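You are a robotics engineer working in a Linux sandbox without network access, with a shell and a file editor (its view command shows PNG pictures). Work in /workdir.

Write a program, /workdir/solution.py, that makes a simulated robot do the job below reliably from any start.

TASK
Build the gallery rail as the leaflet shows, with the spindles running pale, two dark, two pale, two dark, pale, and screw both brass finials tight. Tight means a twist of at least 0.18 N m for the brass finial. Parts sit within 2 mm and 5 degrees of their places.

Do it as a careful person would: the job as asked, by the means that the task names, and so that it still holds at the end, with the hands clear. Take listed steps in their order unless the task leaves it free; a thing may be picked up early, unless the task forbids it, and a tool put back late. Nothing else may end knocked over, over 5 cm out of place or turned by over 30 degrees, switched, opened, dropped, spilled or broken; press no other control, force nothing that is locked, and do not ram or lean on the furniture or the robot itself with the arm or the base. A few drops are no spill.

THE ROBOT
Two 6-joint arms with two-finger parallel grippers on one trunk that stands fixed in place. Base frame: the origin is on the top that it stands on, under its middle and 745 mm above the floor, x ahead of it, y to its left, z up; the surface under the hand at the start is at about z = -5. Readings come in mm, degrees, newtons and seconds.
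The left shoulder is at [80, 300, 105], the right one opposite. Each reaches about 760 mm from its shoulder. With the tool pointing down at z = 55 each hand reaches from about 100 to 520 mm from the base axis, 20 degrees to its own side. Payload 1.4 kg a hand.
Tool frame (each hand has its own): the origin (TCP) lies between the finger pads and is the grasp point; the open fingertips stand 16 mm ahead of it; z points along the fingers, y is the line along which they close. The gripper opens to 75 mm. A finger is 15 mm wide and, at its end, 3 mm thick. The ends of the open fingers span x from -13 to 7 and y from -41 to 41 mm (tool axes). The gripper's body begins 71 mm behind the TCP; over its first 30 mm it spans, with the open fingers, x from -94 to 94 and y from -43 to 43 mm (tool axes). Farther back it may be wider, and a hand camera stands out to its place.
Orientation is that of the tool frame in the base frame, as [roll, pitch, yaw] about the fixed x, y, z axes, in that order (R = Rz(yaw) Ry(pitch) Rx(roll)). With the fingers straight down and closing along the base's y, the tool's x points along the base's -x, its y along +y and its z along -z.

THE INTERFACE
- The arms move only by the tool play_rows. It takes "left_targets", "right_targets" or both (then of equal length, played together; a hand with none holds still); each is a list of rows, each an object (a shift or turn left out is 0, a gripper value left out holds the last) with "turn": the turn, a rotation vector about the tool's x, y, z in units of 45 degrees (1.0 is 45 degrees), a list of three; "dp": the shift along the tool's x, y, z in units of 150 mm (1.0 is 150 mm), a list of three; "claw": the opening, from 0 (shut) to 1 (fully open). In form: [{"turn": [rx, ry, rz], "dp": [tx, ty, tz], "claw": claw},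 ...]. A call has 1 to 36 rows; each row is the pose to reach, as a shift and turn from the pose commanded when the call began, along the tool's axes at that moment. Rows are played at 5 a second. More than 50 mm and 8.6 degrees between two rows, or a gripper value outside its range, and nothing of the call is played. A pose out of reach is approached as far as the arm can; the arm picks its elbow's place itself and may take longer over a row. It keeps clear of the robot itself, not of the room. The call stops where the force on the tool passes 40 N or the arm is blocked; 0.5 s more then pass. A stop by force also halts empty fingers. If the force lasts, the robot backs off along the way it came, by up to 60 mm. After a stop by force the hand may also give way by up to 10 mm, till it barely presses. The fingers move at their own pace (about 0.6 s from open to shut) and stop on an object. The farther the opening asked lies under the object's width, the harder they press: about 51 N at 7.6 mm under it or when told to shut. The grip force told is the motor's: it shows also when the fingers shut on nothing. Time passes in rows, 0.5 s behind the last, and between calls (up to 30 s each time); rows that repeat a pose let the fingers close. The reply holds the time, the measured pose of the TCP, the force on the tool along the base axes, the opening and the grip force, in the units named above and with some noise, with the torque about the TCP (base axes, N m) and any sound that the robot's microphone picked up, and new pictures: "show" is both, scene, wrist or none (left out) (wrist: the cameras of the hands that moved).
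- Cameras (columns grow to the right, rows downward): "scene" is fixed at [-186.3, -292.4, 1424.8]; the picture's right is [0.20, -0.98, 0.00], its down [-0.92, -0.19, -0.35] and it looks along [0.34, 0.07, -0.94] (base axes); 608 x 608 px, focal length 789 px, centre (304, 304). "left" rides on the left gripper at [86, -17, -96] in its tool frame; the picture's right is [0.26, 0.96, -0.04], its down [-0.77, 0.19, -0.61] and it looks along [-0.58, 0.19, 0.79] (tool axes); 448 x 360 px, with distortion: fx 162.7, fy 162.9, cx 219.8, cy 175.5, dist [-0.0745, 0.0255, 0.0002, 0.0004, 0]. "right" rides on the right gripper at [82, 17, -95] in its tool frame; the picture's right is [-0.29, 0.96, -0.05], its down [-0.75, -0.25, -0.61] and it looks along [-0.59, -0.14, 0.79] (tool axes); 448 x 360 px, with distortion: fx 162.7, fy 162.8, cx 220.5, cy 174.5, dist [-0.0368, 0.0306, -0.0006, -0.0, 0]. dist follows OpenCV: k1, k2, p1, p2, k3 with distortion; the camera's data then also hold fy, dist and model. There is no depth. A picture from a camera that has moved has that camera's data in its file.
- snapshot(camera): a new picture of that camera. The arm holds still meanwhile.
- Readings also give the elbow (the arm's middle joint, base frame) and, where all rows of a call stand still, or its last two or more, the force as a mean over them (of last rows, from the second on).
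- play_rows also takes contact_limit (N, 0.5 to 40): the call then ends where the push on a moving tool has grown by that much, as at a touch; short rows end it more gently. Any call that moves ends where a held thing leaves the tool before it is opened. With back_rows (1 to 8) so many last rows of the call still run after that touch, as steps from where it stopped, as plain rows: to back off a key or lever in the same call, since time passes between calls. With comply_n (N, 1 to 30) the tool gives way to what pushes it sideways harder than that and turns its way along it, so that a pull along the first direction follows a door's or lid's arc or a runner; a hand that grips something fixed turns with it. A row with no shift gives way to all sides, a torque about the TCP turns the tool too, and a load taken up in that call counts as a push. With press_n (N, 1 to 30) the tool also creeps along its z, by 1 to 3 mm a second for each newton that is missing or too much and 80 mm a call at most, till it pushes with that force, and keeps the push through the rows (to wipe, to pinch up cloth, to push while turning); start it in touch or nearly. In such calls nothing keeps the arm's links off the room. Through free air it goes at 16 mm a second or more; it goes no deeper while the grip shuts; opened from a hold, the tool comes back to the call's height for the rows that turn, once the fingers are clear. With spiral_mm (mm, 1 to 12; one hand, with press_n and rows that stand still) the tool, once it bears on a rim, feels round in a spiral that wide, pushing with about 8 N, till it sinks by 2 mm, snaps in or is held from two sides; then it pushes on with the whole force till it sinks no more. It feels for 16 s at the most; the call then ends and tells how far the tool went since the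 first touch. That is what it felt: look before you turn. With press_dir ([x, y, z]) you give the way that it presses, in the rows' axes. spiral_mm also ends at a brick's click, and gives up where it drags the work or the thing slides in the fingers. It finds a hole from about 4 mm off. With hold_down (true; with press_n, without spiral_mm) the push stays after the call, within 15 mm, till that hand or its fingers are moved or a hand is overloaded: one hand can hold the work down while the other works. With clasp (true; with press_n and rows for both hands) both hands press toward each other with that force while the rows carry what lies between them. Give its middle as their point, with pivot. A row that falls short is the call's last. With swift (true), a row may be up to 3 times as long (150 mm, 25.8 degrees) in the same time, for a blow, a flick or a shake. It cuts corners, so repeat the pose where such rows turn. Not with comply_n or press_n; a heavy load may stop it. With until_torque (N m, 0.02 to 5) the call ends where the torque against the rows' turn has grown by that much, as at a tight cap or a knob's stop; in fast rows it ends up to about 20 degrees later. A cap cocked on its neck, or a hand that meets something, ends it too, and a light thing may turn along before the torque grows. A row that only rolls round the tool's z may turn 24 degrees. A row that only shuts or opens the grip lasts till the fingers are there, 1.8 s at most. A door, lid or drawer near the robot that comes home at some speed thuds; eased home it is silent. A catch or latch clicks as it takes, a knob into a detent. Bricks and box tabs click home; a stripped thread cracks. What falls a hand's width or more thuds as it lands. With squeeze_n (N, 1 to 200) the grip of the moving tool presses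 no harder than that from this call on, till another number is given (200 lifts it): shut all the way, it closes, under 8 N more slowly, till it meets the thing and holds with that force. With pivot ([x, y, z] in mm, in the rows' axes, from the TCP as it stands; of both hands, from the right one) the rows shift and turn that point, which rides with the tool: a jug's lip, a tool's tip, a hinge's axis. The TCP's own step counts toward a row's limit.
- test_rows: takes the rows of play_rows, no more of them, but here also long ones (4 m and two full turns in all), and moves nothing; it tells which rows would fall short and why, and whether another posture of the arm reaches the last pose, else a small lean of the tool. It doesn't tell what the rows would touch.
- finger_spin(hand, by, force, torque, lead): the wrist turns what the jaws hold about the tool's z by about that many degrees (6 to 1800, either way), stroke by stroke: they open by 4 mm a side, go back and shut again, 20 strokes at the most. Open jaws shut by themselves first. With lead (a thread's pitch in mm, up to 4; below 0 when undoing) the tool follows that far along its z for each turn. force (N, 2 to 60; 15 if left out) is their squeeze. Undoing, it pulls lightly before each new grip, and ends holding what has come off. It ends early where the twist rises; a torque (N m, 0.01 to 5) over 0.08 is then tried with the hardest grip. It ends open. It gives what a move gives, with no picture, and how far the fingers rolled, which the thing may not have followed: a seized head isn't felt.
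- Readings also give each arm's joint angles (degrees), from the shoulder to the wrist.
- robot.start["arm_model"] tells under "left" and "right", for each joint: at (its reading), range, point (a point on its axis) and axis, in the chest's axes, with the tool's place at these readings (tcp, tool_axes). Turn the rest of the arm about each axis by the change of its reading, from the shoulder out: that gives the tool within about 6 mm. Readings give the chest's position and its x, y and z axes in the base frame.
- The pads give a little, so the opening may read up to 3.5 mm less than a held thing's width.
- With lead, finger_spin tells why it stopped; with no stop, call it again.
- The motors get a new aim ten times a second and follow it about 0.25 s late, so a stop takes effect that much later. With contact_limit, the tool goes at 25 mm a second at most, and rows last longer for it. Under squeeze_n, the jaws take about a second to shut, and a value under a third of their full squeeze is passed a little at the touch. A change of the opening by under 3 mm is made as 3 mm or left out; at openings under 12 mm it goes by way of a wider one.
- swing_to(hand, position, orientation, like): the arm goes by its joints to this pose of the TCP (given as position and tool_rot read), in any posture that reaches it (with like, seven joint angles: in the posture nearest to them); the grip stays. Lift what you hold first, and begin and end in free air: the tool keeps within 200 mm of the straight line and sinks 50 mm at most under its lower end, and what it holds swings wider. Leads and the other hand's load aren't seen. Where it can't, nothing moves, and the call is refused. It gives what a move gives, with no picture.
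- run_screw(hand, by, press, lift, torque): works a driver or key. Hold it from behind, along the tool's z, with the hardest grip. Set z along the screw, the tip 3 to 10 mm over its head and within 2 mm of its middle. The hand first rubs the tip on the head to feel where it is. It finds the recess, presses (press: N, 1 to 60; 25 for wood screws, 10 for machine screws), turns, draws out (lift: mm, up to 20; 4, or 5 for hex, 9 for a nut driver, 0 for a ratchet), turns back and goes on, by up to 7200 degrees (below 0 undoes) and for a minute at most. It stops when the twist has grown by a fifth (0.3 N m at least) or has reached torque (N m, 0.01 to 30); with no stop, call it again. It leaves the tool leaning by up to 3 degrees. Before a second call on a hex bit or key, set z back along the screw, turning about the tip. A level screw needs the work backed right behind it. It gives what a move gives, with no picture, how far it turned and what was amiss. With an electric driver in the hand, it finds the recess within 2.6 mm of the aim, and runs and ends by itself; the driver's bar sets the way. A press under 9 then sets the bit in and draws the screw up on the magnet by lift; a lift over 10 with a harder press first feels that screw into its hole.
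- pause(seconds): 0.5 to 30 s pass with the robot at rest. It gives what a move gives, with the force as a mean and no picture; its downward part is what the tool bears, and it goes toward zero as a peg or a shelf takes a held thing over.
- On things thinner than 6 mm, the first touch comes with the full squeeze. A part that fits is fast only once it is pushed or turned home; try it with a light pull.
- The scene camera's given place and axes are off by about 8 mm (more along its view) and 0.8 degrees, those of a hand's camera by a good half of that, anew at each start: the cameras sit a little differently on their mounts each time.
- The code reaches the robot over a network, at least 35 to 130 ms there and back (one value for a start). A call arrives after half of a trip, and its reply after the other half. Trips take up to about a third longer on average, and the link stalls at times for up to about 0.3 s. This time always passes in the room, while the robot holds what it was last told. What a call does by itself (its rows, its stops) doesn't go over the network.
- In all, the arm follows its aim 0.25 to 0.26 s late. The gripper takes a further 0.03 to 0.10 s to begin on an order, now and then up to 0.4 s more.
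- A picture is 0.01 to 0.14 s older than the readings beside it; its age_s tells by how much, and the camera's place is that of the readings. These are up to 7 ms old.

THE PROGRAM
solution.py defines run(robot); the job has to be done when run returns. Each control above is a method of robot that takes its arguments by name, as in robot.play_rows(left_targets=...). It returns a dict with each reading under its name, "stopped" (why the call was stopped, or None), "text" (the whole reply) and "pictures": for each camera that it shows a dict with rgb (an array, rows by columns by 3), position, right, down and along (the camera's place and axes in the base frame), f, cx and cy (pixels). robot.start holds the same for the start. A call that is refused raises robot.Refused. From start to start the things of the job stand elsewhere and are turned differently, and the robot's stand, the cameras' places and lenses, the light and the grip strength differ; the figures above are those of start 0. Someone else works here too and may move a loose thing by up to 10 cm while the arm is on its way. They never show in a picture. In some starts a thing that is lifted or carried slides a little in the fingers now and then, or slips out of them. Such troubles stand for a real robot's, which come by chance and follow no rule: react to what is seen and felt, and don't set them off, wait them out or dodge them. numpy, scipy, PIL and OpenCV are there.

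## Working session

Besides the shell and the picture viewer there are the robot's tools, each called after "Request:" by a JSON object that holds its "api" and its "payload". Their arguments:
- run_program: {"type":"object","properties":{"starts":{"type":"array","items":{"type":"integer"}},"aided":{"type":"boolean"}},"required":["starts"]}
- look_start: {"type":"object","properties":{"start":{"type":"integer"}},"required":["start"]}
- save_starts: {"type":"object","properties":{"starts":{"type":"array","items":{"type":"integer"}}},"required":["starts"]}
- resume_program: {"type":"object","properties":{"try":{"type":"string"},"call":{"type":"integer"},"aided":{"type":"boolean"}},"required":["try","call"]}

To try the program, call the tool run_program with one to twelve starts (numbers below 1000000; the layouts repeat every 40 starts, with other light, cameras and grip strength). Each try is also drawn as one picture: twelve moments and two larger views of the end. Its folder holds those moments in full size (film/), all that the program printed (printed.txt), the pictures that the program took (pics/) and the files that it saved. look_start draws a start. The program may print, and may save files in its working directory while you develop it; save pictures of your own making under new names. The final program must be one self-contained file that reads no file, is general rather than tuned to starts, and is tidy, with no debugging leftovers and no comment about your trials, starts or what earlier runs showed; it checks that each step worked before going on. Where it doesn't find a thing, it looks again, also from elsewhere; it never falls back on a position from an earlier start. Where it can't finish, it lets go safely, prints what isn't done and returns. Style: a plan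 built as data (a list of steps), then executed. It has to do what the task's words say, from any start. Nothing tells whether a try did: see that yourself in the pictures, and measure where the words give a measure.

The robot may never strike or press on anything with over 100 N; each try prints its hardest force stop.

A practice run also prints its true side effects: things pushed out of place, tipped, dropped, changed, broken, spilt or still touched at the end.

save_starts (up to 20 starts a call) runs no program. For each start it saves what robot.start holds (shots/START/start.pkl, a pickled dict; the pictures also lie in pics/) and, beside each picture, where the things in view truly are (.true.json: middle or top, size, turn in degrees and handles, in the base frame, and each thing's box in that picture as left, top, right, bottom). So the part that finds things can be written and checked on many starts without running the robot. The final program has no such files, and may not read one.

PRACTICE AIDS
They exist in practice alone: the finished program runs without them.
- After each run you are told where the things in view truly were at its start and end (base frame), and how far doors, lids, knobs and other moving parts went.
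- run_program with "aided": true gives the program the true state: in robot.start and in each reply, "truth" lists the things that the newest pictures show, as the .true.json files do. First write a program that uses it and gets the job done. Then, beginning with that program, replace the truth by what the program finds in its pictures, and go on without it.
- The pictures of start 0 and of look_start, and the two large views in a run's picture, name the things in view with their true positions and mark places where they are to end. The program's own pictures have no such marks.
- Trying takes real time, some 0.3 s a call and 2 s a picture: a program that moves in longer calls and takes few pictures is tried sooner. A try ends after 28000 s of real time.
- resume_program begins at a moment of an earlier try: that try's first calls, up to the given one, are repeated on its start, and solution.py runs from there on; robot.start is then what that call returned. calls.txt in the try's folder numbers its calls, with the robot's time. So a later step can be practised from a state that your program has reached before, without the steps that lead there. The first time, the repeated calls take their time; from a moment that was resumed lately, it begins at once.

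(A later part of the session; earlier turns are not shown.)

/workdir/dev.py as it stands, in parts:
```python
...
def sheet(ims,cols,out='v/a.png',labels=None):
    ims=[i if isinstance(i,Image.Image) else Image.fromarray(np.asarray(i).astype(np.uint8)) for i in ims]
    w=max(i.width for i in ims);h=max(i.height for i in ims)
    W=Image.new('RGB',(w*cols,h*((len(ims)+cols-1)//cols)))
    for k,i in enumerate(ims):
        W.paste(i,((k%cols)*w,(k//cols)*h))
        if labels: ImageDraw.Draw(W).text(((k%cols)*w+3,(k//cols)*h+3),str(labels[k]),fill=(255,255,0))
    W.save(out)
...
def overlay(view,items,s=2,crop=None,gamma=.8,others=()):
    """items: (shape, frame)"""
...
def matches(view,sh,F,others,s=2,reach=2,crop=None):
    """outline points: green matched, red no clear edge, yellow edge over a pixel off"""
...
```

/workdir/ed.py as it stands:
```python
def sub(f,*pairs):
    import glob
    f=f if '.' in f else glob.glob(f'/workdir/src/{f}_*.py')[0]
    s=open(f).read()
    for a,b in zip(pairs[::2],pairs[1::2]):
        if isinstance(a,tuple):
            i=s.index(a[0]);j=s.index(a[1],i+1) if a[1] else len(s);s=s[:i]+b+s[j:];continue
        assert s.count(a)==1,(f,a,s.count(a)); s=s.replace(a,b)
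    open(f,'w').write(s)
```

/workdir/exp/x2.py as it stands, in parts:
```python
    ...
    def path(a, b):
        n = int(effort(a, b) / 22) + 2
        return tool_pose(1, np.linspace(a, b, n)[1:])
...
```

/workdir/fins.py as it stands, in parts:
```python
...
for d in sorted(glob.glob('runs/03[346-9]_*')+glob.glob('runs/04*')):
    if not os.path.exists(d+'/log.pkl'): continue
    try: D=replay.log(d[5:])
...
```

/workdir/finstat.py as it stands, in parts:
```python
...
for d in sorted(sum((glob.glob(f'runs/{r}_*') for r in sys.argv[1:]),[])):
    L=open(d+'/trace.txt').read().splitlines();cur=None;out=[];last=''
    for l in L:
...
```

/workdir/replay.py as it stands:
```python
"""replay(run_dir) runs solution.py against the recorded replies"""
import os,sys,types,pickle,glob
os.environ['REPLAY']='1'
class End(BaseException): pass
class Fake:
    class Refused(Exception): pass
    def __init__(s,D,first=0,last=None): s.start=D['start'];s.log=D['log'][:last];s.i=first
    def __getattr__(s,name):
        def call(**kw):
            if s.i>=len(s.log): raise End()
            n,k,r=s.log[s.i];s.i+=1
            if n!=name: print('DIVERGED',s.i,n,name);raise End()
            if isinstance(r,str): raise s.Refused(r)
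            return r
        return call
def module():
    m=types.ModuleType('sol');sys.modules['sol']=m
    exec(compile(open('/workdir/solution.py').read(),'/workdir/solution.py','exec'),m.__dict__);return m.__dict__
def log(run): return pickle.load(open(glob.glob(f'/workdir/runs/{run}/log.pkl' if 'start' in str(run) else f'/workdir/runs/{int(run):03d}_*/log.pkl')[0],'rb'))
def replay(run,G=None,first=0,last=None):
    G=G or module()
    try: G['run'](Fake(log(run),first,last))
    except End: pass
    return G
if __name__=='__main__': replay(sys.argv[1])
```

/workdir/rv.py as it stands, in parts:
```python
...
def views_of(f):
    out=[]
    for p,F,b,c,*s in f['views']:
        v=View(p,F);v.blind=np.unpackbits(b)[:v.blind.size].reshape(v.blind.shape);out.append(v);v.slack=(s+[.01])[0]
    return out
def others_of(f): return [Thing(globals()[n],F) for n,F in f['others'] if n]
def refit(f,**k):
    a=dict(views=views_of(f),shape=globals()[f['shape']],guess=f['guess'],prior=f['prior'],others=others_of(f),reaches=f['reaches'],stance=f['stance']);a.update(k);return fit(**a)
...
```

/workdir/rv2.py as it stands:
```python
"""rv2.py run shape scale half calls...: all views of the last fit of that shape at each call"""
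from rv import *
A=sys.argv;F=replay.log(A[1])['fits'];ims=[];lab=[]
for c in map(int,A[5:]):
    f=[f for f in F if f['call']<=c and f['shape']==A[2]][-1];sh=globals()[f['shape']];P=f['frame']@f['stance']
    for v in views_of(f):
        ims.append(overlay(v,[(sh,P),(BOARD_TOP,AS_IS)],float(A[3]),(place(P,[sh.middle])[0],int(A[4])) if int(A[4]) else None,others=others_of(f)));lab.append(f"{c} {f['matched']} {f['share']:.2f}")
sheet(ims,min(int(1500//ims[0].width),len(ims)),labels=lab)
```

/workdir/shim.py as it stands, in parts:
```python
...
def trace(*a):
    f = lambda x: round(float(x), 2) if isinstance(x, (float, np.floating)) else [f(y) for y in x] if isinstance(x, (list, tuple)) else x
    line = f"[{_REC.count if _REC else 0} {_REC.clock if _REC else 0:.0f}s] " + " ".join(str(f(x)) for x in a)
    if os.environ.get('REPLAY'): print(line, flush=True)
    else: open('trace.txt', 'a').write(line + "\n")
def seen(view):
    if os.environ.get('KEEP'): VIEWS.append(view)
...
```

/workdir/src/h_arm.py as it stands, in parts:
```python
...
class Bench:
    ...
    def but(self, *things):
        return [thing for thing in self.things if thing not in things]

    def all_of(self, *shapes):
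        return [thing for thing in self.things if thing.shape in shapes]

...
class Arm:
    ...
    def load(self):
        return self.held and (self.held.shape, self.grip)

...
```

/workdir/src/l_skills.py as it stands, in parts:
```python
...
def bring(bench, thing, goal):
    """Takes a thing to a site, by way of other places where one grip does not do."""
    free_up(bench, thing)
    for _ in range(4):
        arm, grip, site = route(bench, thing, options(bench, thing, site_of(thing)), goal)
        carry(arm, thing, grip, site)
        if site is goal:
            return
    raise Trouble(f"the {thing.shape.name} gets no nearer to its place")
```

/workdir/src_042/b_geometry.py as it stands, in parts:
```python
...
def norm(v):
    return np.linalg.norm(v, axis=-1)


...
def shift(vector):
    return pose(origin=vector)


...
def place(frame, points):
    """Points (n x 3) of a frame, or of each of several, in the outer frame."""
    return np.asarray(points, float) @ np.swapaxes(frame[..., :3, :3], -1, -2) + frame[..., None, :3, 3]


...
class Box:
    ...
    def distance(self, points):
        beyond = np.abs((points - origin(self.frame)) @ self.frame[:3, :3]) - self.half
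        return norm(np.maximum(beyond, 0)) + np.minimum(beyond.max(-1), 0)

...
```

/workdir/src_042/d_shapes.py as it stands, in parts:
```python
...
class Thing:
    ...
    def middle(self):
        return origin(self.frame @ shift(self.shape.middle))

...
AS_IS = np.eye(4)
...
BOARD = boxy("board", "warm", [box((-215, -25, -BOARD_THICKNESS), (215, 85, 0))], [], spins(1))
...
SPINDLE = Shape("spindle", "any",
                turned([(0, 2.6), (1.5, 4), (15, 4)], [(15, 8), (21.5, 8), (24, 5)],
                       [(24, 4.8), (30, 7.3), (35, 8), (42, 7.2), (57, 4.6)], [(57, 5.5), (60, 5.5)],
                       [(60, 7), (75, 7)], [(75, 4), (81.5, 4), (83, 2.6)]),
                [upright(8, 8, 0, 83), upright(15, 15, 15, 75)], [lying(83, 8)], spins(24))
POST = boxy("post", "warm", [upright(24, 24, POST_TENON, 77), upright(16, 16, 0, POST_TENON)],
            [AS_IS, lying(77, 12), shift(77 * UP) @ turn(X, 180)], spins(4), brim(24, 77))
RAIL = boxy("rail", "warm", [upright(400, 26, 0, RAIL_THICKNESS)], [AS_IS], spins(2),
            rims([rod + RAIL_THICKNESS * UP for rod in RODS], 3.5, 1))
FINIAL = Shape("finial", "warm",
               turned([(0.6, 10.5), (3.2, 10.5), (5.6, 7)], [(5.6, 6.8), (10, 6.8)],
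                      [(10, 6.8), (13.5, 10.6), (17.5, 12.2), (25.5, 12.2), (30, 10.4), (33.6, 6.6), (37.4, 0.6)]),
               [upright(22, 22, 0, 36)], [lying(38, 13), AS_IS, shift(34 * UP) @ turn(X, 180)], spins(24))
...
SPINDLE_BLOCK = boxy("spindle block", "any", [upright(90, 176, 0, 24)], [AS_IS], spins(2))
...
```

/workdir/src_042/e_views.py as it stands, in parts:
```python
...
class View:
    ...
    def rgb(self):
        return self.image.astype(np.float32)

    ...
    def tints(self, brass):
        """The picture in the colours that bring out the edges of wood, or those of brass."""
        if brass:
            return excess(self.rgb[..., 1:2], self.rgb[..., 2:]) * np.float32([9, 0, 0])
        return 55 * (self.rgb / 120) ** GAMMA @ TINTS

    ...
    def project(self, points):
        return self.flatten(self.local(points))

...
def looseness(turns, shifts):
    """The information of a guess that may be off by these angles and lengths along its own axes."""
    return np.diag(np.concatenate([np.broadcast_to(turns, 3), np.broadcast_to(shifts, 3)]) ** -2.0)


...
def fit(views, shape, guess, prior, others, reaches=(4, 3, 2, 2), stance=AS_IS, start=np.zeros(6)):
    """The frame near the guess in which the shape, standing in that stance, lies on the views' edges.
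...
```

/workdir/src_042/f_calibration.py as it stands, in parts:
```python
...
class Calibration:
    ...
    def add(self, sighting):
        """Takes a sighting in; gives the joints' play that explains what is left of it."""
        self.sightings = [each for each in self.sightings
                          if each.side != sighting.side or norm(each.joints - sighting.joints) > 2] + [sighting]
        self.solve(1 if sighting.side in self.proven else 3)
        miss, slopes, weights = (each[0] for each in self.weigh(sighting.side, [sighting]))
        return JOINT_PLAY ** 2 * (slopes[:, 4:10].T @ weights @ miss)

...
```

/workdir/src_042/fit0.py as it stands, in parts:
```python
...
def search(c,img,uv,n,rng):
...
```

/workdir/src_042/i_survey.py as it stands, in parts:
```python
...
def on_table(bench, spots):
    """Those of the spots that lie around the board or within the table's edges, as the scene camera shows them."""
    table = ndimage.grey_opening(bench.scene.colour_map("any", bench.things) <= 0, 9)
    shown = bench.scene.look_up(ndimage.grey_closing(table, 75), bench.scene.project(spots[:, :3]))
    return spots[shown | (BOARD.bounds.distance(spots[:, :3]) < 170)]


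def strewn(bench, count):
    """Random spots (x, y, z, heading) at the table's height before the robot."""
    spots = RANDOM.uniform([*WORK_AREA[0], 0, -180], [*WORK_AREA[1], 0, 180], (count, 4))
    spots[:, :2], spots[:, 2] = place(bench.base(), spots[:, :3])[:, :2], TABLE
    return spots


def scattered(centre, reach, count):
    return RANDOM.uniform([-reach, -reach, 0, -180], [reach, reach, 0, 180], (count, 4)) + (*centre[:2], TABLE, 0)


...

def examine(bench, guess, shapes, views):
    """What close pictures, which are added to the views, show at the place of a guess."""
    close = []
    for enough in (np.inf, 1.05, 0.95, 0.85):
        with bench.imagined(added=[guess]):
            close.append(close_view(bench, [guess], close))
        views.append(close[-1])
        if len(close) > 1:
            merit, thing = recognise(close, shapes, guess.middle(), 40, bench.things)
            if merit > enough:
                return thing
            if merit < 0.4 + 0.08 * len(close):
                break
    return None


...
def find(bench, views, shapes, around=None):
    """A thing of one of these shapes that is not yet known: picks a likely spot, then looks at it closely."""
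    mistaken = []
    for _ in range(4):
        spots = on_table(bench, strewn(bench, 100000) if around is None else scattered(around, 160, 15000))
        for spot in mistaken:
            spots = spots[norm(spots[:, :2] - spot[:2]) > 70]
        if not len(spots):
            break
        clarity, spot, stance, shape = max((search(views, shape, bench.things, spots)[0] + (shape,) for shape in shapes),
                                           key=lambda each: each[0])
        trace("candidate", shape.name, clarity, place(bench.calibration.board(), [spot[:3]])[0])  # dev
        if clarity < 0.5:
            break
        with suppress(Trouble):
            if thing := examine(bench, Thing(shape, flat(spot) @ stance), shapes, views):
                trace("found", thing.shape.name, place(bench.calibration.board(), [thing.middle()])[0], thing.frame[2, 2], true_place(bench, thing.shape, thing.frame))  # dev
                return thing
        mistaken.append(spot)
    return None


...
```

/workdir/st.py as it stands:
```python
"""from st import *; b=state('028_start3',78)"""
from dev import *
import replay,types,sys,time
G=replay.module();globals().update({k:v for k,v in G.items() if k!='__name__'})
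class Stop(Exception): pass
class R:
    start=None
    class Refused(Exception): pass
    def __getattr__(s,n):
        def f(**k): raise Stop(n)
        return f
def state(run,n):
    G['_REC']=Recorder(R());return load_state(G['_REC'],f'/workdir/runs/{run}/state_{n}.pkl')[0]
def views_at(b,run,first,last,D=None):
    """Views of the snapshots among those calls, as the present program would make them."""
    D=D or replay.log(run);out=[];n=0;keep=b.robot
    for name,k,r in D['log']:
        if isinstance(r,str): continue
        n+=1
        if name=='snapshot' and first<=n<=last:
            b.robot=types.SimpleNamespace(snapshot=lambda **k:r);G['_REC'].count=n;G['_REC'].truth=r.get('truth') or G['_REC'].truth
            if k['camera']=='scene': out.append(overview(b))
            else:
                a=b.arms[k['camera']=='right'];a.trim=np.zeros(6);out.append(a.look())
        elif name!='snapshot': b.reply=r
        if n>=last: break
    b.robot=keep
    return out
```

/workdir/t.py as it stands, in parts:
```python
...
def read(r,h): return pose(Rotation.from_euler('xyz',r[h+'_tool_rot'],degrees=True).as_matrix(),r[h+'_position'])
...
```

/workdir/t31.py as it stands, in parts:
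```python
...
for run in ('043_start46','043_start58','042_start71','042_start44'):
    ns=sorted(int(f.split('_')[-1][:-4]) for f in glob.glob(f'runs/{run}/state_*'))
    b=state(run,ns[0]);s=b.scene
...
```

View /workdir/v/a.png

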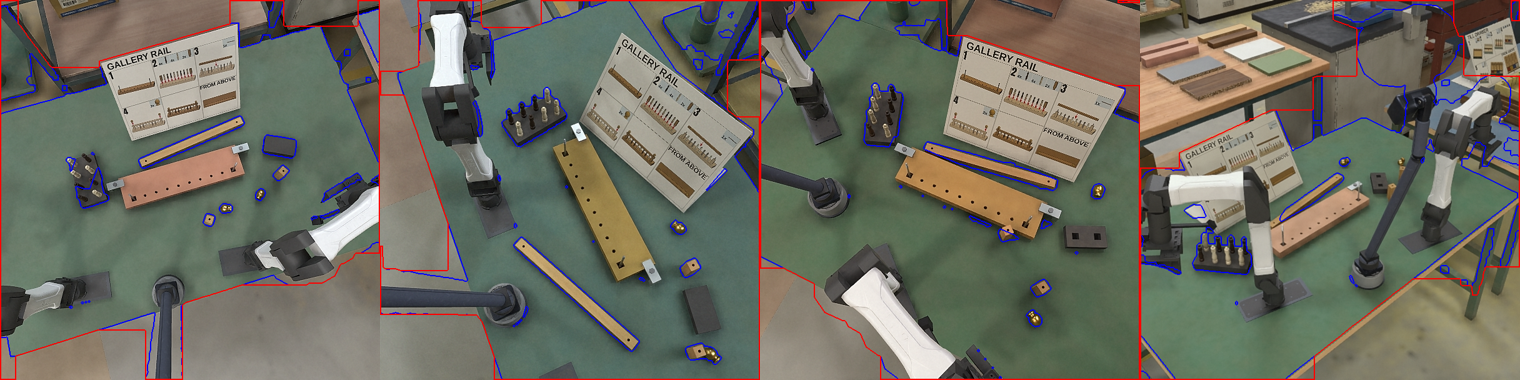

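```bash
cd /workdir && cat > t32.py <<'E'
from st import *
import glob,re,os
G['trace']=lambda *a:0
for d in sorted(glob.glob('runs/04[23]_*')+glob.glob('runs/03[346]_*')):
    run=d[5:]
    if not os.path.exists(d+'/log.pkl'): continue
    T=open(d+'/trace.txt').read()
    ns=sorted(int(f.split('_')[-1][:-4]) for f in glob.glob(f'runs/{run}/state_*'))
    m=re.search(r'\[(\d+) \S+ found spindle block',T);n=int(m[1]);n0=int(re.findall(r'\[(\d+) \S+ candidate',T[:m.start()])[-1])
    try: b=state(run,int(re.search(r'\[(\d+) \S+ STATE find the parts',T)[1]))
    except Exception as e: continue
    V=views_at(b,run,n0+1,n);S=b.all_of(SPINDLE)
    sh=[fit(V,SPINDLE,s.frame,looseness(0.5,(2,2,1)),b.but(s)).share for s in S]
    far=[round(float(BOARD.bounds.distance(t.middle()))) for t in b.all_of(POST,FINIAL,RAIL,SPINDLE_BLOCK)]
    print(run,len(V),np.sort(sh).round(2),max(far),len(re.findall('candidate',T[:T.index('STATE find the parts')])))
E
python t32.py
```

```text
033_start1 2 [0.92 0.93 0.93 0.94 0.94 0.95 0.95 0.98] 180 6
033_start17 2 [0.62 0.67 0.75 0.76 0.77 0.78 0.79 0.9 ] 251 6
033_start20 3 [0.21 0.28 0.31 0.34 0.35 0.5  0.52 0.56] 246 7
033_start3 2 [0.48 0.48 0.62 0.66 0.76 0.83 0.86 0.95] 230 6
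033_start31 2 [0.56 0.76 0.84 0.85 0.86 0.92 0.94 0.97] 208 6
033_start32 2 [0.59 0.79 0.82 0.91 0.96 0.98 0.98 0.98] 144 6
033_start5 2 [0.71 0.77 0.8  0.82 0.92 0.94 0.94 0.95] 167 6
034_start0 2 [0.63 0.7  0.77 0.79 0.89 0.92 0.98 0.99] 217 6
034_start1 2 [0.75 0.77 0.88 0.91 0.94 0.96 0.99 0.99] 182 6
034_start16 2 [0.56 0.68 0.84 0.86 0.89 0.91 0.93 0.94] 141 6
034_start2 2 [0.81 0.84 0.87 0.88 0.92 0.97 0.97 0.99] 248 6
034_start20 2 [0.78 0.82 0.89 0.94 0.98 0.98 0.98 1.  ] 247 6
034_start21 2 [0.76 0.82 0.84 0.9  0.97 0.98 0.98 1.  ] 147 6
034_start37 2 [0.61 0.65 0.9  0.91 0.92 0.93 0.94 0.99] 282 6
034_start38 2 [0.81 0.81 0.87 0.89 0.93 0.96 0.96 0.98] 177 6
036_start11 2 [0.58 0.66 0.73 0.9  0.94 0.97 0.97 0.98] 161 6
036_start2 2 [0.75 0.78 0.82 0.89 0.91 0.92 0.94 0.94] 247 6
036_start29 2 [0.65 0.72 0.76 0.83 0.85 0.91 0.91 0.95] 229 6
036_start3 2 [0.71 0.72 0.85 0.92 0.96 0.98 0.98 1.  ] 227 6
036_start5 2 [0.64 0.69 0.85 0.87 0.91 0.96 0.96 0.97] 166 6
036_start8 2 [0.75 0.77 0.86 0.88 0.91 0.93 0.94 0.96] 181 6
042_start40 2 [0.79 0.87 0.88 0.96 0.96 0.96 0.97 0.98] 216 6
042_start41 2 [0.41 0.66 0.83 0.87 0.94 0.95 0.95 0.95] 183 6
042_start44 2 [0.61 0.76 0.85 0.93 0.95 0.96 0.97 0.99] 296 6
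042_start45 2 [0.52 0.61 0.64 0.69 0.81 0.81 0.86 0.89] 167 6
042_start71 2 [0.79 0.88 0.9  0.9  0.92 0.95 0.98 1.  ] 210 6
042_start77 2 [0.88 0.93 0.95 0.97 0.98 1.   1.   1.  ] 287 6
043_start46 4 [0.07 0.08 0.08 0.1  0.1  0.12 0.17 0.2 ] 531 6
043_start50 2 [0.8  0.86 0.88 0.89 0.94 0.98 0.99 1.  ] 263 6
043_start52 2 [0.76 0.79 0.79 0.82 0.89 0.92 0.93 0.99] 277 6
043_start53 2 [0.8  0.86 0.88 0.9  0.96 0.96 0.97 0.98] 154 6
043_start55 2 [0.58 0.78 0.85 0.9  0.96 0.97 0.99 1.  ] 210 6
043_start58 2 [0.73 0.75 0.79 0.88 0.91 0.94 0.95 1.  ] 249 6
```

```bash
cd /workdir && cat > /tmp/e.py <<'E'
from ed import sub
sub('i','''def examine(bench''','''def stocked(bench, views, thing):
    """Whether a block shows at least half of the spindles that are not known to be elsewhere."""
    contents = thing.contents()
    shares = [fit(views, SPINDLE, each.frame, looseness(0.5, 2), {thing, *contents} - {each}).share for each in contents]
    return sum(share > 0.5 for share in shares) >= (len(contents) - len(bench.all_of(SPINDLE))) // 2


def examine(bench''','''            if merit > enough:
''','''            if merit > enough and stocked(bench, close, thing):
''','''    for _ in range(4):
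        spots = on_table(bench, strewn(bench, 100000) if around is None else scattered(around, 160, 15000))
''','''    for reach in (400, 400, np.inf, np.inf):
        spots = on_table(bench, strewn(bench, 100000) if around is None else scattered(around, 160, 15000))
        spots = spots[(BOARD.bounds.distance(spots[:, :3]) < reach) | (around is not None)]
''','''        if clarity < 0.5:
            break
''','''        if clarity < 0.5:
            continue
''','picks a likely spot, then looks at it closely','picks likely spots, near the board first, and looks closely')
E
PYTHONPATH=/workdir python /tmp/e.py; grep -E "TROUBLE|found|hunted|gripped|PECK|PRESS|seated|improv|route|REPLY|stray|short" runs/043_start53/trace.txt | awk -F'[][ ]' '$2>255' | cut -c1-150 | head -70
```

```text
[261 428s] PECK 1 -7.22 [1.2, 1.2, 4.8]
[281 447s] PECK 2 13.94 [0.1, -0.2, 0.0]
[299 459s] PECK 3 13.49 [-0.8, -0.4, 0.6]
[317 471s] PECK 4 12.55 [-0.9, 1.5, -0.2]
[321 476s] STATE TROUBLE the spindle has slid too far in the fingers 377
[338 511s] found spindle [188.47 -15.16   2.32] 0.0 T[ 6.5  2.  -1.3]91
[338 511s] hunted spindle [ -2.88  -0.6  -34.03] T[ 6.5  2.  -1.3]91
[338 511s] route spindle 1.69 right 2 direct
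[345 520s] gripped 12.5 [-0.09 -0.12 -0.29 -0.65  0.3   0.18] T[ 7.  8. -2.]0
[367 542s] PECK 0 -14.61 [1.2, 0.3, 1.3]
[370 544s] PRESS 12 -1.38 [0.6, -0.1, 9.5]
[375 549s] seated? spindle 74 0.58 0.59 -0.69 -1.38 T[10.4 -4.6 -1.7]0
[375 549s] route spindle 1.76 right 2 direct
[383 564s] gripped 12.5 [ 0.08 -0.14 -0.03 -0.01 -0.77 -1.08] T[ 6.   9.2 -2. ]0
[391 574s] PECK 0 -12.6 [-0.8, 0.1, 0.9]
[403 584s] PECK 1 -12.33 [-0.3, 0.4, 0.1]
[405 586s] PRESS 12 -1.2 [1.8, 0.8, 9.1]
[409 590s] seated? spindle 19 0.37 0.4 -4.66 -1.2 T[10.5 -5.4 -1.7]0
[409 590s] STATE TROUBLE the spindle does not show where it was put 407
[413 596s] seated? spindle 36 0.36 0.37 -3.4 -1.2 T[10.5 -5.4 -1.7]0
[413 596s] seated? spindle 36 0.36 0.37 -3.4 0.0 T[10.5 -5.4 -1.7]0
[413 596s] seated? spindle 16 0.14 0.18 -7.19 0.0 T[-29.5  -5.4  -1.7]0
[413 596s] seated? spindle 5 0.09 0.19 9.73 0.0 T[-69.5  -5.4  -1.7]0
[460 707s] stray 0.42 [ 59.86 -44.94 -18.4 ] -0.08 T[-29.4  39.6  43.2]0
[462 721s] stray 0.44 [ 74.87 -46.43 -20.75] 0.0 T[-44.5  41.1  45.6]0
[464 738s] stray 0.48 [ 68.07 -45.59 -20.75] 0.0 T[-37.7  40.3  45.6]0
[466 755s] stray 0.53 [  9.69 -46.94 -20.75] 0.0 T[20.7 41.6 45.5]0
[468 771s] stray 0.49 [ 38.24 -46.88 -20.75] 0.0 T[-7.9 41.6 45.5]0
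[477 811s] stray 0.34 [-32.88 -42.19 -20.75] 0.0 T[-16.6  39.3  45.5]0
[479 828s] stray 0.37 [-65.38 -45.24 -20.75] 0.0 T[15.9 42.4 45.5]0
[481 848s] stray 0.41 [-66.63 -46.6  -20.75] 0.0 T[17.2 43.7 45.5]0
[481 848s] hunted spindle [-84.76 -49.88 -46.03] T[17.2 43.7 45.5]0
[481 848s] improvised spindle right 3.53
[488 888s] gripped 0.0 [ 0.34 -0.04  0.01 -0.05  0.45 -0.86] T[17.2 43.8 45.6]0
[490 891s] STATE TROUBLE the fingers did not close squarely on the spindle 427
[537 982s] stray 0.41 [-13.29 -47.25 -20.75] 0.0 T[ 3.6 42.7 45.6]0
[539 996s] stray 0.42 [-24.73 -48.03 -20.75] 0.0 T[15.  43.5 45.6]0
[541 1012s] stray 0.51 [ 59.   -46.46 -20.75] 0.0 T[-28.7  41.3  45.6]0
[543 1031s] stray 0.51 [ 59.21 -45.06 -20.75] 0.0 T[-28.9  39.8  45.6]0
[543 1031s] hunted spindle [125.84   1.54   0.  ] T[-28.9  39.8  45.6]0
[543 1031s] improvised spindle right 3.22
[549 1062s] gripped 0.0 [ 0.18  0.01  0.19  0.12 -1.29 -0.34] T[-28.9  39.9  45.5]0
[551 1064s] STATE TROUBLE the fingers did not close squarely on the spindle 448
[555 1071s] seated? spindle 20 0.2 0.3 8.68 0.0 T[-29.7  -5.2  -1.8]0
[555 1071s] seated? spindle 12 0.11 0.17 -3.42 0.0 T[-69.7  -5.2  -1.8]0
[555 1071s] seated? spindle 14 0.12 0.24 -4.68 0.0 T[-109.7   -5.2   -1.8]0
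[599 1168s] stray 0.48 [-18.62 -45.81 -20.75] 0.0 T[ 8.9 41.3 45.5]0
[601 1181s] stray 0.45 [-13.08 -46.   -20.75] 0.0 T[ 3.4 41.5 45.5]0
[601 1181s] hunted spindle [-72.29  -0.95   0.  ] T[ 3.4 41.5 45.5]0
[601 1181s] improvised spindle right 3.3
[610 1214s] gripped 0.0 [ 0.01 -0.03  0.03  1.27 -0.7   0.65] T[ 3.4 41.5 45.4]0
[612 1217s] STATE TROUBLE the fingers did not close squarely on the spindle 464
[616 1224s] seated? spindle 39 0.42 0.4 -13.03 0.0 T[10.3 -5.2 -1.8]0
[655 1318s] stray 0.45 [ 81.82 -43.98 -20.75] 0.0 T[-51.6  38.8  45.4]0
[657 1331s] stray 0.43 [ 81.7  -44.06 -20.75] 0.0 T[-51.5  38.9  45.4]0
[657 1331s] hunted spindle [94.79  1.94  0.  ] T[-51.5  38.9  45.4]0
[657 1331s] improvised spindle right 2.58
[663 1357s] gripped 0.0 [ 0.17 -0.08 -0.09  0.09  0.02  0.52] T[-51.5  38.9  45.4]0
[665 1360s] STATE TROUBLE the fingers did not close squarely on the spindle 479
[669 1366s] seated? spindle 32 0.35 0.35 0.93 0.0 T[10.2 -5.2 -1.8]0
[669 1366s] seated? spindle 9 0.1 0.17 -18.6 0.0 T[-29.8  -5.2  -1.8]0
[669 1366s] seated? spindle 12 0.13 0.18 -17.51 0.0 T[-69.8  -5.2  -1.8]0
[711 1458s] stray 0.53 [-138.22  -44.79  -20.75] 0.0 T[ 9.1 45.3 45.4]0
[713 1470s] stray 0.52 [-138.25  -45.12  -20.75] 0.0 T[ 9.2 45.6 45.4]0
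[713 1470s] hunted spindle [-219.96   -1.06    0.  ] T[ 9.2 45.6 45.4]0
[713 1470s] improvised spindle left 2.96
[719 1496s] gripped 0.0 [ 0.22  0.01  0.02  0.5   0.3  -0.  ] T[ 9.2 45.6 45.4]0
[721 1499s] STATE TROUBLE the fingers did not close squarely on the spindle 498
[763 1584s] stray 0.54 [ 37.31 -46.21 -20.75] 0.0 T[-7.  41.1 45.3]0
[765 1597s] stray 0.52 [ 38.82 -46.15 -20.75] 0.0 T[-8.5 41.  45.3]0
```

```bash
cd /workdir && ./tr 043_start53 240 321 "in hand|PECK|gripped|watch|afresh" 125 | head -34; python rv2.py 043_start53 SPINDLE 2.6 58 250 261 267 281 409 413
```

```text
241 afresh 9 0.32 -> 9 0.47 [0.3 -6.8 -0.1 -5.6 -0.3 -3.7]
241 in hand [1] 9 0.47 [0.33 -0. -0.1 -0. -0.4 -0.] T[23.1 -4.8 -7.3]3
243 afresh 9 0.45 -> 24 0.65 [-4.0 -2.1 2.1 7.4 -5.2 1.5]
243 in hand [1] 24 0.65 [-4.07 -0. 2.1 0.0 -5.6 0.0] T[17.4 -8.8 -3.8]9
245 afresh 11 0.46 -> 14 0.54 [2.3 -6.1 -0.1 4.9 0.0 3.8]
245 in hand [1] 11 0.46 [0.6 0.95 -0.0 -0.5 -0.8 -0.5] T[17.4 -5.3 -3.7]12
247 afresh 7 0.33 -> 14 0.54 [0.9 -5.5 0.0 4.6 -1.2 3.3]
247 in hand [1] 14 0.54 [0.93 -0. 0.0 -0. -1.2 0.] T[14.6 -6.3 0.1]11
249 afresh 14 0.52 -> 13 0.52 [2.1 1.5 0.1 -1.3 0.1 -1.9]
249 in hand [1] 14 0.52 [0.9 0.13 0.0 0.1 -1.3 -0.1] T[15.4 -6.6 -0.2]11
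249 PECK 0 -1.04 [2.5, 1.9, 0.2]
251 afresh 18 0.72 -> 18 0.67 [2.2 -1.6 -0.0 1.4 -0.0 0.5]
251 in hand [1] 18 0.72 [0.67 -0.0 0.0 -0.0 -1.2 -0.2] T[14.7 -5.3 0.1]17
253 afresh 15 0.58 -> 18 0.69 [2.3 2.0 0.4 -1.1 0.3 -2.3]
253 in hand [1] 15 0.58 [0.68 0.3 -0. -0.1 -1.3 -0.3] T[14.4 -5.9 0.7]17
255 afresh 14 0.54 -> 21 0.7 [2.03 -5.0 0.2 3.7 -0.3 3.2]
255 in hand [1] 21 0.7 [2.02 -0. 0.33 -0. -0.2 0.] T[13.2 -5.4 3.8]17
257 afresh 19 0.63 -> 19 0.66 [0.9 -3.1 -0.0 2.1 -1.0 1.6]
257 in hand [1] 19 0.63 [0.91 0.3 0.6 -0.3 -1.1 -0.3] T[13. -5.1 3.4]22
259 afresh 16 0.52 -> 16 0.5 [0.37 0.4 -0.7 0.0 -2.3 -0.7]
259 in hand [1] 16 0.52 [0.49 0.3 0.0 -0.2 -1.8 -0.4] T[12.8 -6.1 3.7]22
261 afresh 12 0.44 -> 17 0.47 [0.6 4.9 -0.4 4.3 -0.4 2.2]
261 in hand [1] 12 0.44 [0.21 0.7 0.1 -0.5 -0.3 -0.4] T[12.3 -6.1 3.7]22
261 PECK 1 -7.22 [1.2, 1.2, 4.8]
264 watch 87 [-219.48 -182.02 84.5] [56.1 -17.3 170.4]
266 afresh 17 0.26 -> 26 0.46 [0.1 -2.0 -0.4 7.0 -0.5 -10.5]
266 in hand [1, 1] 26 0.46 [0.15 -0. -0.4 0. -0.5 0.] T[7.9 -4.3 -7.]22
269 afresh 27 0.46 -> 40 0.68 [-1.8 3.8 -0.9 0.6 -1.6 -8.0]
269 in hand [1, 1] 40 0.68 [-1.88 0. -0.8 0. -1.3 -0.] T[8.2 -5.4 -15.3]24
272 afresh 29 0.57 -> 35 0.61 [-1.2 -0.0 -1.4 -0.0 -1.3 0.8]
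272 in hand [1, 1] 29 0.57 [0.6 0.23 0.4 -0.5 0.0 0.1] T[8. -3. -15.5]23
275 afresh 26 0.51 -> 27 0.53 [0.3 0.0 -0.1 -0.1 0.3 0.1]
275 in hand [1, 1] 26 0.51 [0.58 -0.0 0.4 -0.1 0.5 0.2] T[7. -3.4 -15.5]22
278 afresh 23 0.46 -> 34 0.59 [-1.9 -0.0 -0.6 0.3 -1.2 -0.5]
```

View /workdir/v/a.png

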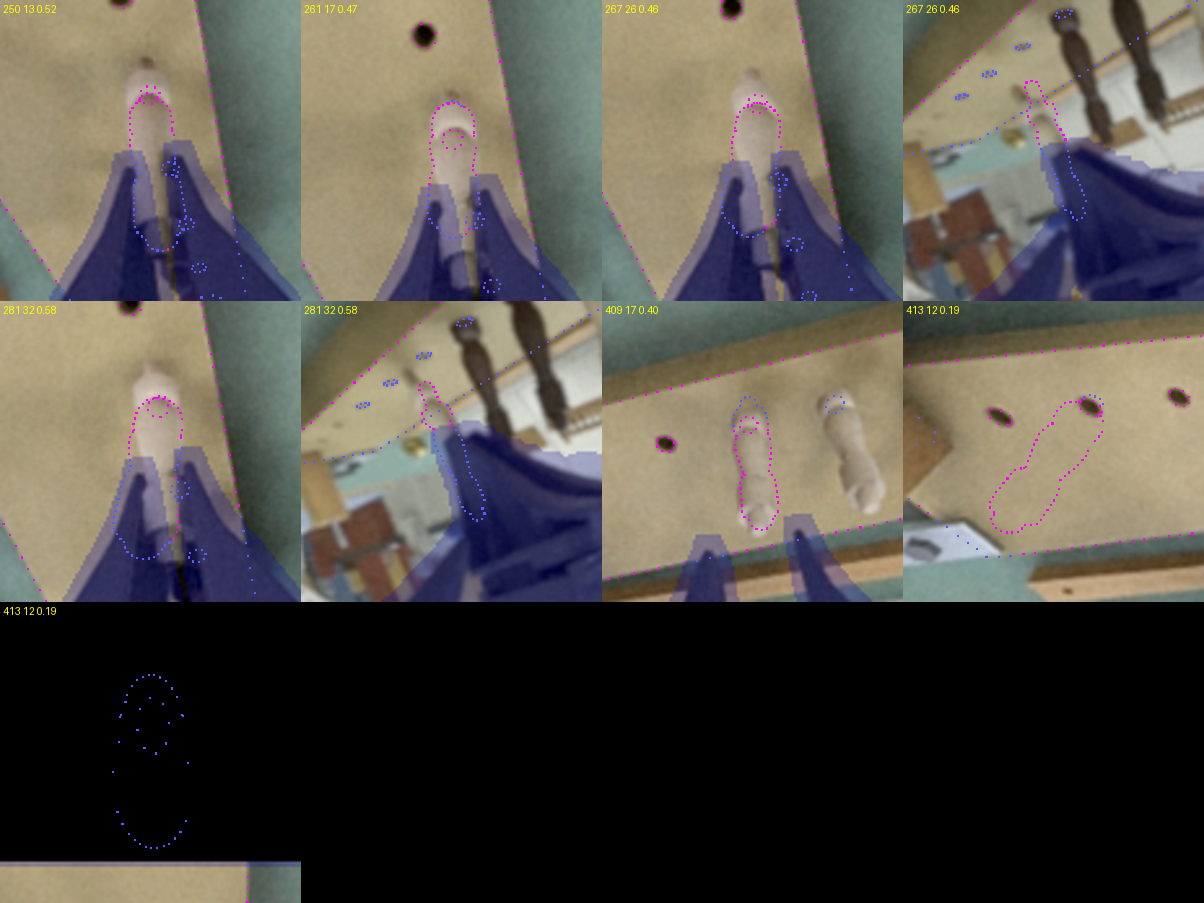

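```bash
cd /workdir && cat rv.py | head -20; cat > t33.py <<'E'
from rv import *
from PIL import Image
F=replay.log('043_start53')['fits'];ims=[]
for c in (250,409):
    f=[f for f in F if f['call']<=c and f['shape']=='SPINDLE'][-1];v=views_of(f)[0];P=f['frame']@f['stance']
    x,y=v.project(place(P,[SPINDLE.middle]))[0].astype(int);I=v.rgb[y-45:y+45,x-45:x+45];L=np.log(cv2.GaussianBlur(I,(0,0),0.7)+10)
    print(I[45,45],I[45,20],I[35:55,10:25].std((0,1)))
    for ch in (L[...,0]-L[...,1],L[...,1]-L[...,2],L.mean(-1)):
        ims.append(Image.fromarray(np.clip(128+(ch-np.median(ch))*700,0,255).astype(np.uint8)).convert('RGB').resize((250,250)))
sheet(ims,6)
E
python t33.py; for d in runs/03[346]_* runs/04[23]_*; do echo -n "${d#runs/0}: "; grep "seated? spindle" $d/trace.txt | head -8 | awk '{print $6}' | sort -n | head -3 | tr '\n' ' '; echo -n "| "; done | sed 's/_start/./g'
```

```text
"""rv.py run first last [scale] [half] [shape] [view index]: draw the recorded fits between those calls"""
from dev import *
import replay,sys
globals().update({k:v for k,v in mods().items() if k!='__name__'})
def views_of(f):
    out=[]
    for p,F,b,c,*s in f['views']:
        v=View(p,F);v.blind=np.unpackbits(b)[:v.blind.size].reshape(v.blind.shape);out.append(v);v.slack=(s+[.01])[0]
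    return out
def others_of(f): return [Thing(globals()[n],F) for n,F in f['others'] if n]
def refit(f,**k):
    a=dict(views=views_of(f),shape=globals()[f['shape']],guess=f['guess'],prior=f['prior'],others=others_of(f),reaches=f['reaches'],stance=f['stance']);a.update(k);return fit(**a)
if __name__=='__main__':
    A=sys.argv+['']*8
    run,a,b=A[1],int(A[2]),int(A[3]);s=float(A[4] or 3);half=int(A[5] or 70)
    ims=[];lab=[]
    for f in replay.log(run)['fits']:
        if a<=f['call']<=b and f['shape'] and (f['shape']==A[6] if A[6] else f['shape']!='BOARD_TOP'):
            sh=globals()[f['shape']];F=f['frame']@f['stance'];c=place(F,[sh.middle])[0]
            ims.append(overlay(views_of(f)[int(A[7] or -1)],[(sh,F),(BOARD_TOP,AS_IS)],s,(c,half) if half else None,others=others_of(f)));lab.append(f"{f['call']} {sh.name} {f['matched']} {f['share']:.2f}")
[139. 123. 107.] [136. 122.  90.] [5.96 5.08 4.  ]
[162. 145. 123.] [144. 133. 101.] [29.26 27.43 24.26]
33.1: 0.94 0.94 0.95 | 33.16: | 33.17: 0.75 0.88 0.9 | 33.20: | 33.3: 0.73 0.95 0.96 | 33.31: | 33.32: 0.56 0.56 0.71 | 33.5: 0.79 0.83 0.85 | 34.0: 0.76 0.83 0.92 | 34.1: 0.78 0.92 0.93 | 34.11: | 34.16: 0.71 0.8 0.85 | 34.2: 0.81 0.91 0.94 | 34.20: 0.9 0.9 0.94 | 34.21: 0.8 0.89 0.9 | 34.29: | 34.37: 0.69 0.71 0.8 | 34.38: 0.73 0.8 0.83 | 34.5: 0.81 0.85 0.86 | 34.8: 0.66 0.72 0.74 | 36.11: 0.68 0.74 0.77 | 36.2: 0.77 0.89 0.93 | 36.29: 0.82 0.84 0.92 | 36.3: 0.93 0.93 0.95 | 36.5: 0.71 0.75 0.77 | 36.8: 0.74 0.78 0.79 | 42.40: 0.82 0.83 0.83 | 42.41: 0.85 0.88 0.9 | 42.44: 0.8 0.88 0.93 | 42.45: 0.76 0.77 0.8 | 42.71: 0.76 0.87 0.89 | 42.77: 0.79 0.87 0.88 | 43.46: | 43.50: 0.86 0.91 0.92 | 43.52: 0.75 0.79 0.8 | 43.53: 0.14 0.36 0.36 | 43.55: 0.77 0.79 0.9 | 43.58: 0.82 0.83 0.85 | 
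```

View /workdir/v/a.png

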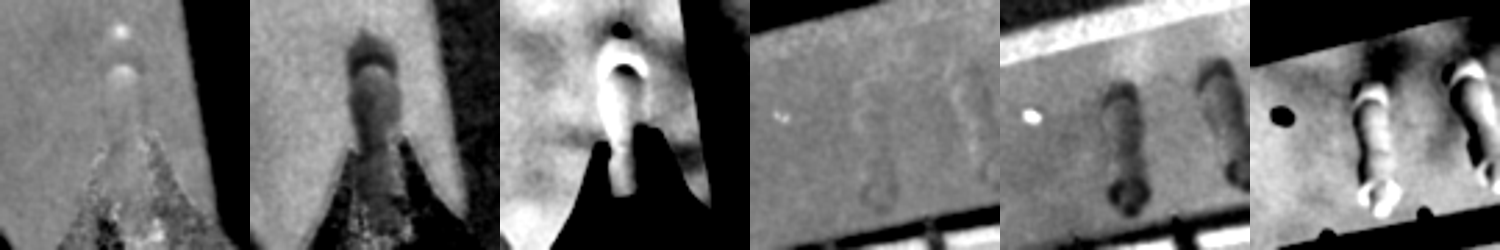

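```bash
cd /workdir && cat > spins.py <<'E'
from rv import *
import glob,os
out=[]
for d in sorted(glob.glob('runs/04[23]_*')+glob.glob('runs/036_*')+['runs/033_start32','runs/034_start8','runs/034_start16']):
    F=[f for f in replay.log(d[5:])['fits'] if f['shape']=='SPINDLE'];seen=set();n=[0,0]
    for f in F:
        seated=np.allclose(f['stance'],AS_IS) and abs(f['guess'][2,3]+15)<.01 and f['reaches']==(3,2,2)
        held=f['reaches']==(4,3,2,2) and f['guess'][2,2]<0
        key=(seated,round(place(f['guess']@f['stance'],[(0,0,0)])[0][0]/40+.5))
        if (seated or held) and key not in seen and len(f['views'])==1: seen.add(key);out.append(dict(f,run=d[5:],seated=seated,hole=key[1]+3))
pickle.dump(out,open('spins.pkl','wb'));print(len(out))
E
python spins.py; cat > t34.py <<'E'
from rv import *
M=fit.__globals__
S=pickle.load(open('spins.pkl','rb'))
for w,l in ((.3,.06),(.6,.06),(1,.06),(1.5,.06)):
    M['TINTS']=np.array([[1,0,l],[-1,w,l],[0,-w,l]],np.float32);R=[]
    for f in S:
        V=views_of(f);r=refit(f,views=V)
        off=refit(f,views=V,guess=f['guess']@shift((0,20,0) if not f['seated'] else (20,0,0)))
        e=norm(place(r.frame@f['stance'],[(0,0,20)])[0][:2]-place(f['guess']@f['stance'],[(0,0,20)])[0][:2])
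        R.append((f['seated'],f['hole'] in (0,3,4,7),'53' in f['run'],r.share,off.share,e))
    R=np.array(R);print(w,l)
    for s in (0,1):
        for p in (0,1):
            k=(R[:,0]==s)&(R[:,1]==p);print('  seated' if s else '  held  ','pale' if p else 'dark',np.percentile(R[k,3],(0,5,25,50)).round(2),'53:',R[k&(R[:,2]==1),3].round(2),'off',np.percentile(R[k,4],(50,90,100)).round(2),'err',np.percentile(R[k,5],(50,90)).round(2))
E
python t34.py; python - <<'E'
from PIL import Image
import glob
im=Image.new('RGB',(1500,600))
for k in range(40):
    f=glob.glob(f'shots/{k}/pics/*scene.png')[0];im.paste(Image.open(f).crop((100,130,500,530)).resize((150,150)),(150*(k%10),150*(k//10)))
im.save('v/a.png')
E
```

```text
Traceback (most recent call last):
  File "/workdir/spins.py", line 5, in <module>
    F=[f for f in replay.log(d[5:])['fits'] if f['shape']=='SPINDLE'];seen=set();n=[0,0]
                  ~~~~~~~~~~^^^^^^^
  File "/workdir/replay.py", line 19, in log
    def log(run): return pickle.load(open(glob.glob(f'/workdir/runs/{run}/log.pkl' if 'start' in str(run) else f'/workdir/runs/{int(run):03d}_*/log.pkl')[0],'rb'))
                                          ~~~~~~~~~~~~~~~~~~~~~~~~~~~~~~~~~~~~~~~~~~~~~~~~~~~~~~~~~~~~~~~~~~~~~~~~~~~~~~~~~~~~~~~~~~~~~~~~~~~~~~~~~~~~~~~^^^
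IndexError: list index out of range
Traceback (most recent call last):
  File "/workdir/t34.py", line 3, in <module>
    S=pickle.load(open('spins.pkl','rb'))
                  ~~~~^^^^^^^^^^^^^^^^^^
FileNotFoundError: [Errno 2] No such file or directory: 'spins.pkl'
```

View /workdir/v/a.png

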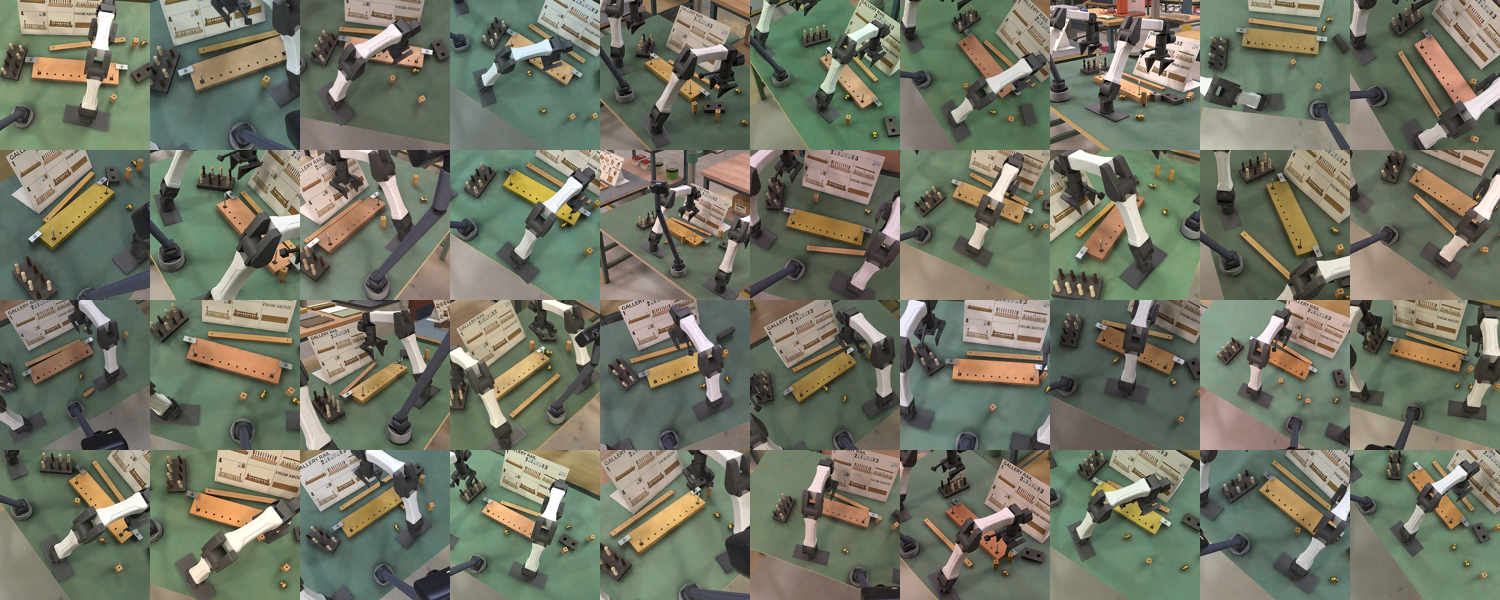

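```bash
cd /workdir && sed -i "s/,'runs\/034_start8'//" spins.py && python spins.py && python t34.py
```

```text
295
0.3 0.06
  held   dark [0.77 0.85 0.99 1.  ] 53: [0.97 0.88] off [0.2  0.36 0.63] err [0.81 1.26]
  held   pale [0.22 0.56 0.8  0.9 ] 53: [0.67 0.22 0.49] off [0.24 0.37 0.6 ] err [0.66 1.43]
  seated dark [0.73 0.82 0.93 1.  ] 53: [1.   0.81] off [0.26 0.47 0.67] err [0.2  0.38]
  seated pale [0.37 0.73 0.79 0.87] 53: [0.86 0.37] off [0.25 0.49 0.66] err [0.3  0.68]
0.6 0.06
  held   dark [0.77 0.85 0.98 1.  ] 53: [0.97 0.88] off [0.2  0.37 0.62] err [0.8  1.25]
  held   pale [0.44 0.59 0.8  0.88] 53: [0.75 0.57 0.79] off [0.25 0.36 0.6 ] err [0.58 1.47]
  seated dark [0.74 0.83 0.94 1.  ] 53: [1.   0.83] off [0.29 0.45 0.62] err [0.2  0.39]
  seated pale [0.52 0.64 0.77 0.86] 53: [0.83 0.52] off [0.26 0.47 0.66] err [0.3  0.73]
1 0.06
  held   dark [0.74 0.86 0.98 1.  ] 53: [0.97 0.88] off [0.23 0.39 0.67] err [0.78 1.29]
  held   pale [0.23 0.57 0.82 0.88] 53: [0.76 0.68 0.82] off [0.27 0.4  0.57] err [0.59 1.46]
  seated dark [0.75 0.83 0.95 1.  ] 53: [1.   0.83] off [0.27 0.45 0.6 ] err [0.2 0.4]
  seated pale [0.38 0.52 0.78 0.86] 53: [0.83 0.49] off [0.29 0.52 0.66] err [0.28 0.78]
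1.5 0.06
  held   dark [0.79 0.88 0.98 1.  ] 53: [0.97 0.91] off [0.31 0.42 0.57] err [0.81 1.32]
  held   pale [0.19 0.55 0.77 0.88] 53: [0.9  0.69 0.86] off [0.3  0.44 0.57] err [0.66 1.63]
  seated dark [0.75 0.84 0.95 1.  ] 53: [1.   0.83] off [0.3  0.51 0.62] err [0.2 0.4]
  seated pale [0.36 0.51 0.7  0.84] 53: [0.83 0.61] off [0.34 0.54 0.69] err [0.29 0.77]
```

```bash
cd /workdir && sed -n '/^def matches/,/^def [a-z]*(/p' dev.py | head -20; cat > t35.py <<'E'
from rv import *
from PIL import Image
M=fit.__globals__
S=[f for f in pickle.load(open('spins.pkl','rb')) if f['hole'] in (0,3,4,7)]
w,l=1,.06
M['TINTS']=np.array([[1,0,l],[-1,w,l],[0,-w,l]],np.float32)
R=sorted([(refit(f).share,i) for i,f in enumerate(S)])[:7];A=[];B=[];lab=[]
for s,i in R:
    f=S[i];v=views_of(f)[0];P=refit(f).frame@f['stance'];c=place(P,[SPINDLE.middle])[0]
    A.append(matches(v,SPINDLE,P,others_of(f),2.6,(c,40)) if 0 else overlay(v,[(SPINDLE,P)],2.6,(c,40),others=others_of(f)));lab.append(f"{f['run'][1:]} {f['call']} {s:.2f}")
    x,y=v.project(c).astype(int);T=v.tints(False)[y-40:y+40,x-40:x+40];B.append(Image.fromarray(np.clip(128+(T-np.median(T,(0,1)))*5,0,255).astype(np.uint8)).resize(A[-1].size))
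sheet(A+B,7,labels=lab*2)
E
python t35.py
```

```text
def matches(view,sh,F,others,s=2,reach=2,crop=None):
    """outline points: green matched, red no clear edge, yellow edge over a pixel off"""
    import sys;G=sys.modules['sol'].__dict__
    im=overlay(view,[],s);d=ImageDraw.Draw(im);p,n=view.outline(sh,F)
    if sh.marks: p,n=map(np.vstack,zip((p,n),view.rims(sh,F)))
    P=G['place'](F,p);vis=~view.hidden(P,others);px=view.project(P[vis])
    if vis.any():
        o,cl=view.edges(sh,px,n[vis],reach)
        for (x,y),oo,c in zip((px+.5)*s,o,cl): d.rectangle([x-1,y-1,x+1,y+1],fill=(255,0,0) if not c else (0,160,0) if abs(oo)<1 else (0,0,255))
    return im
```

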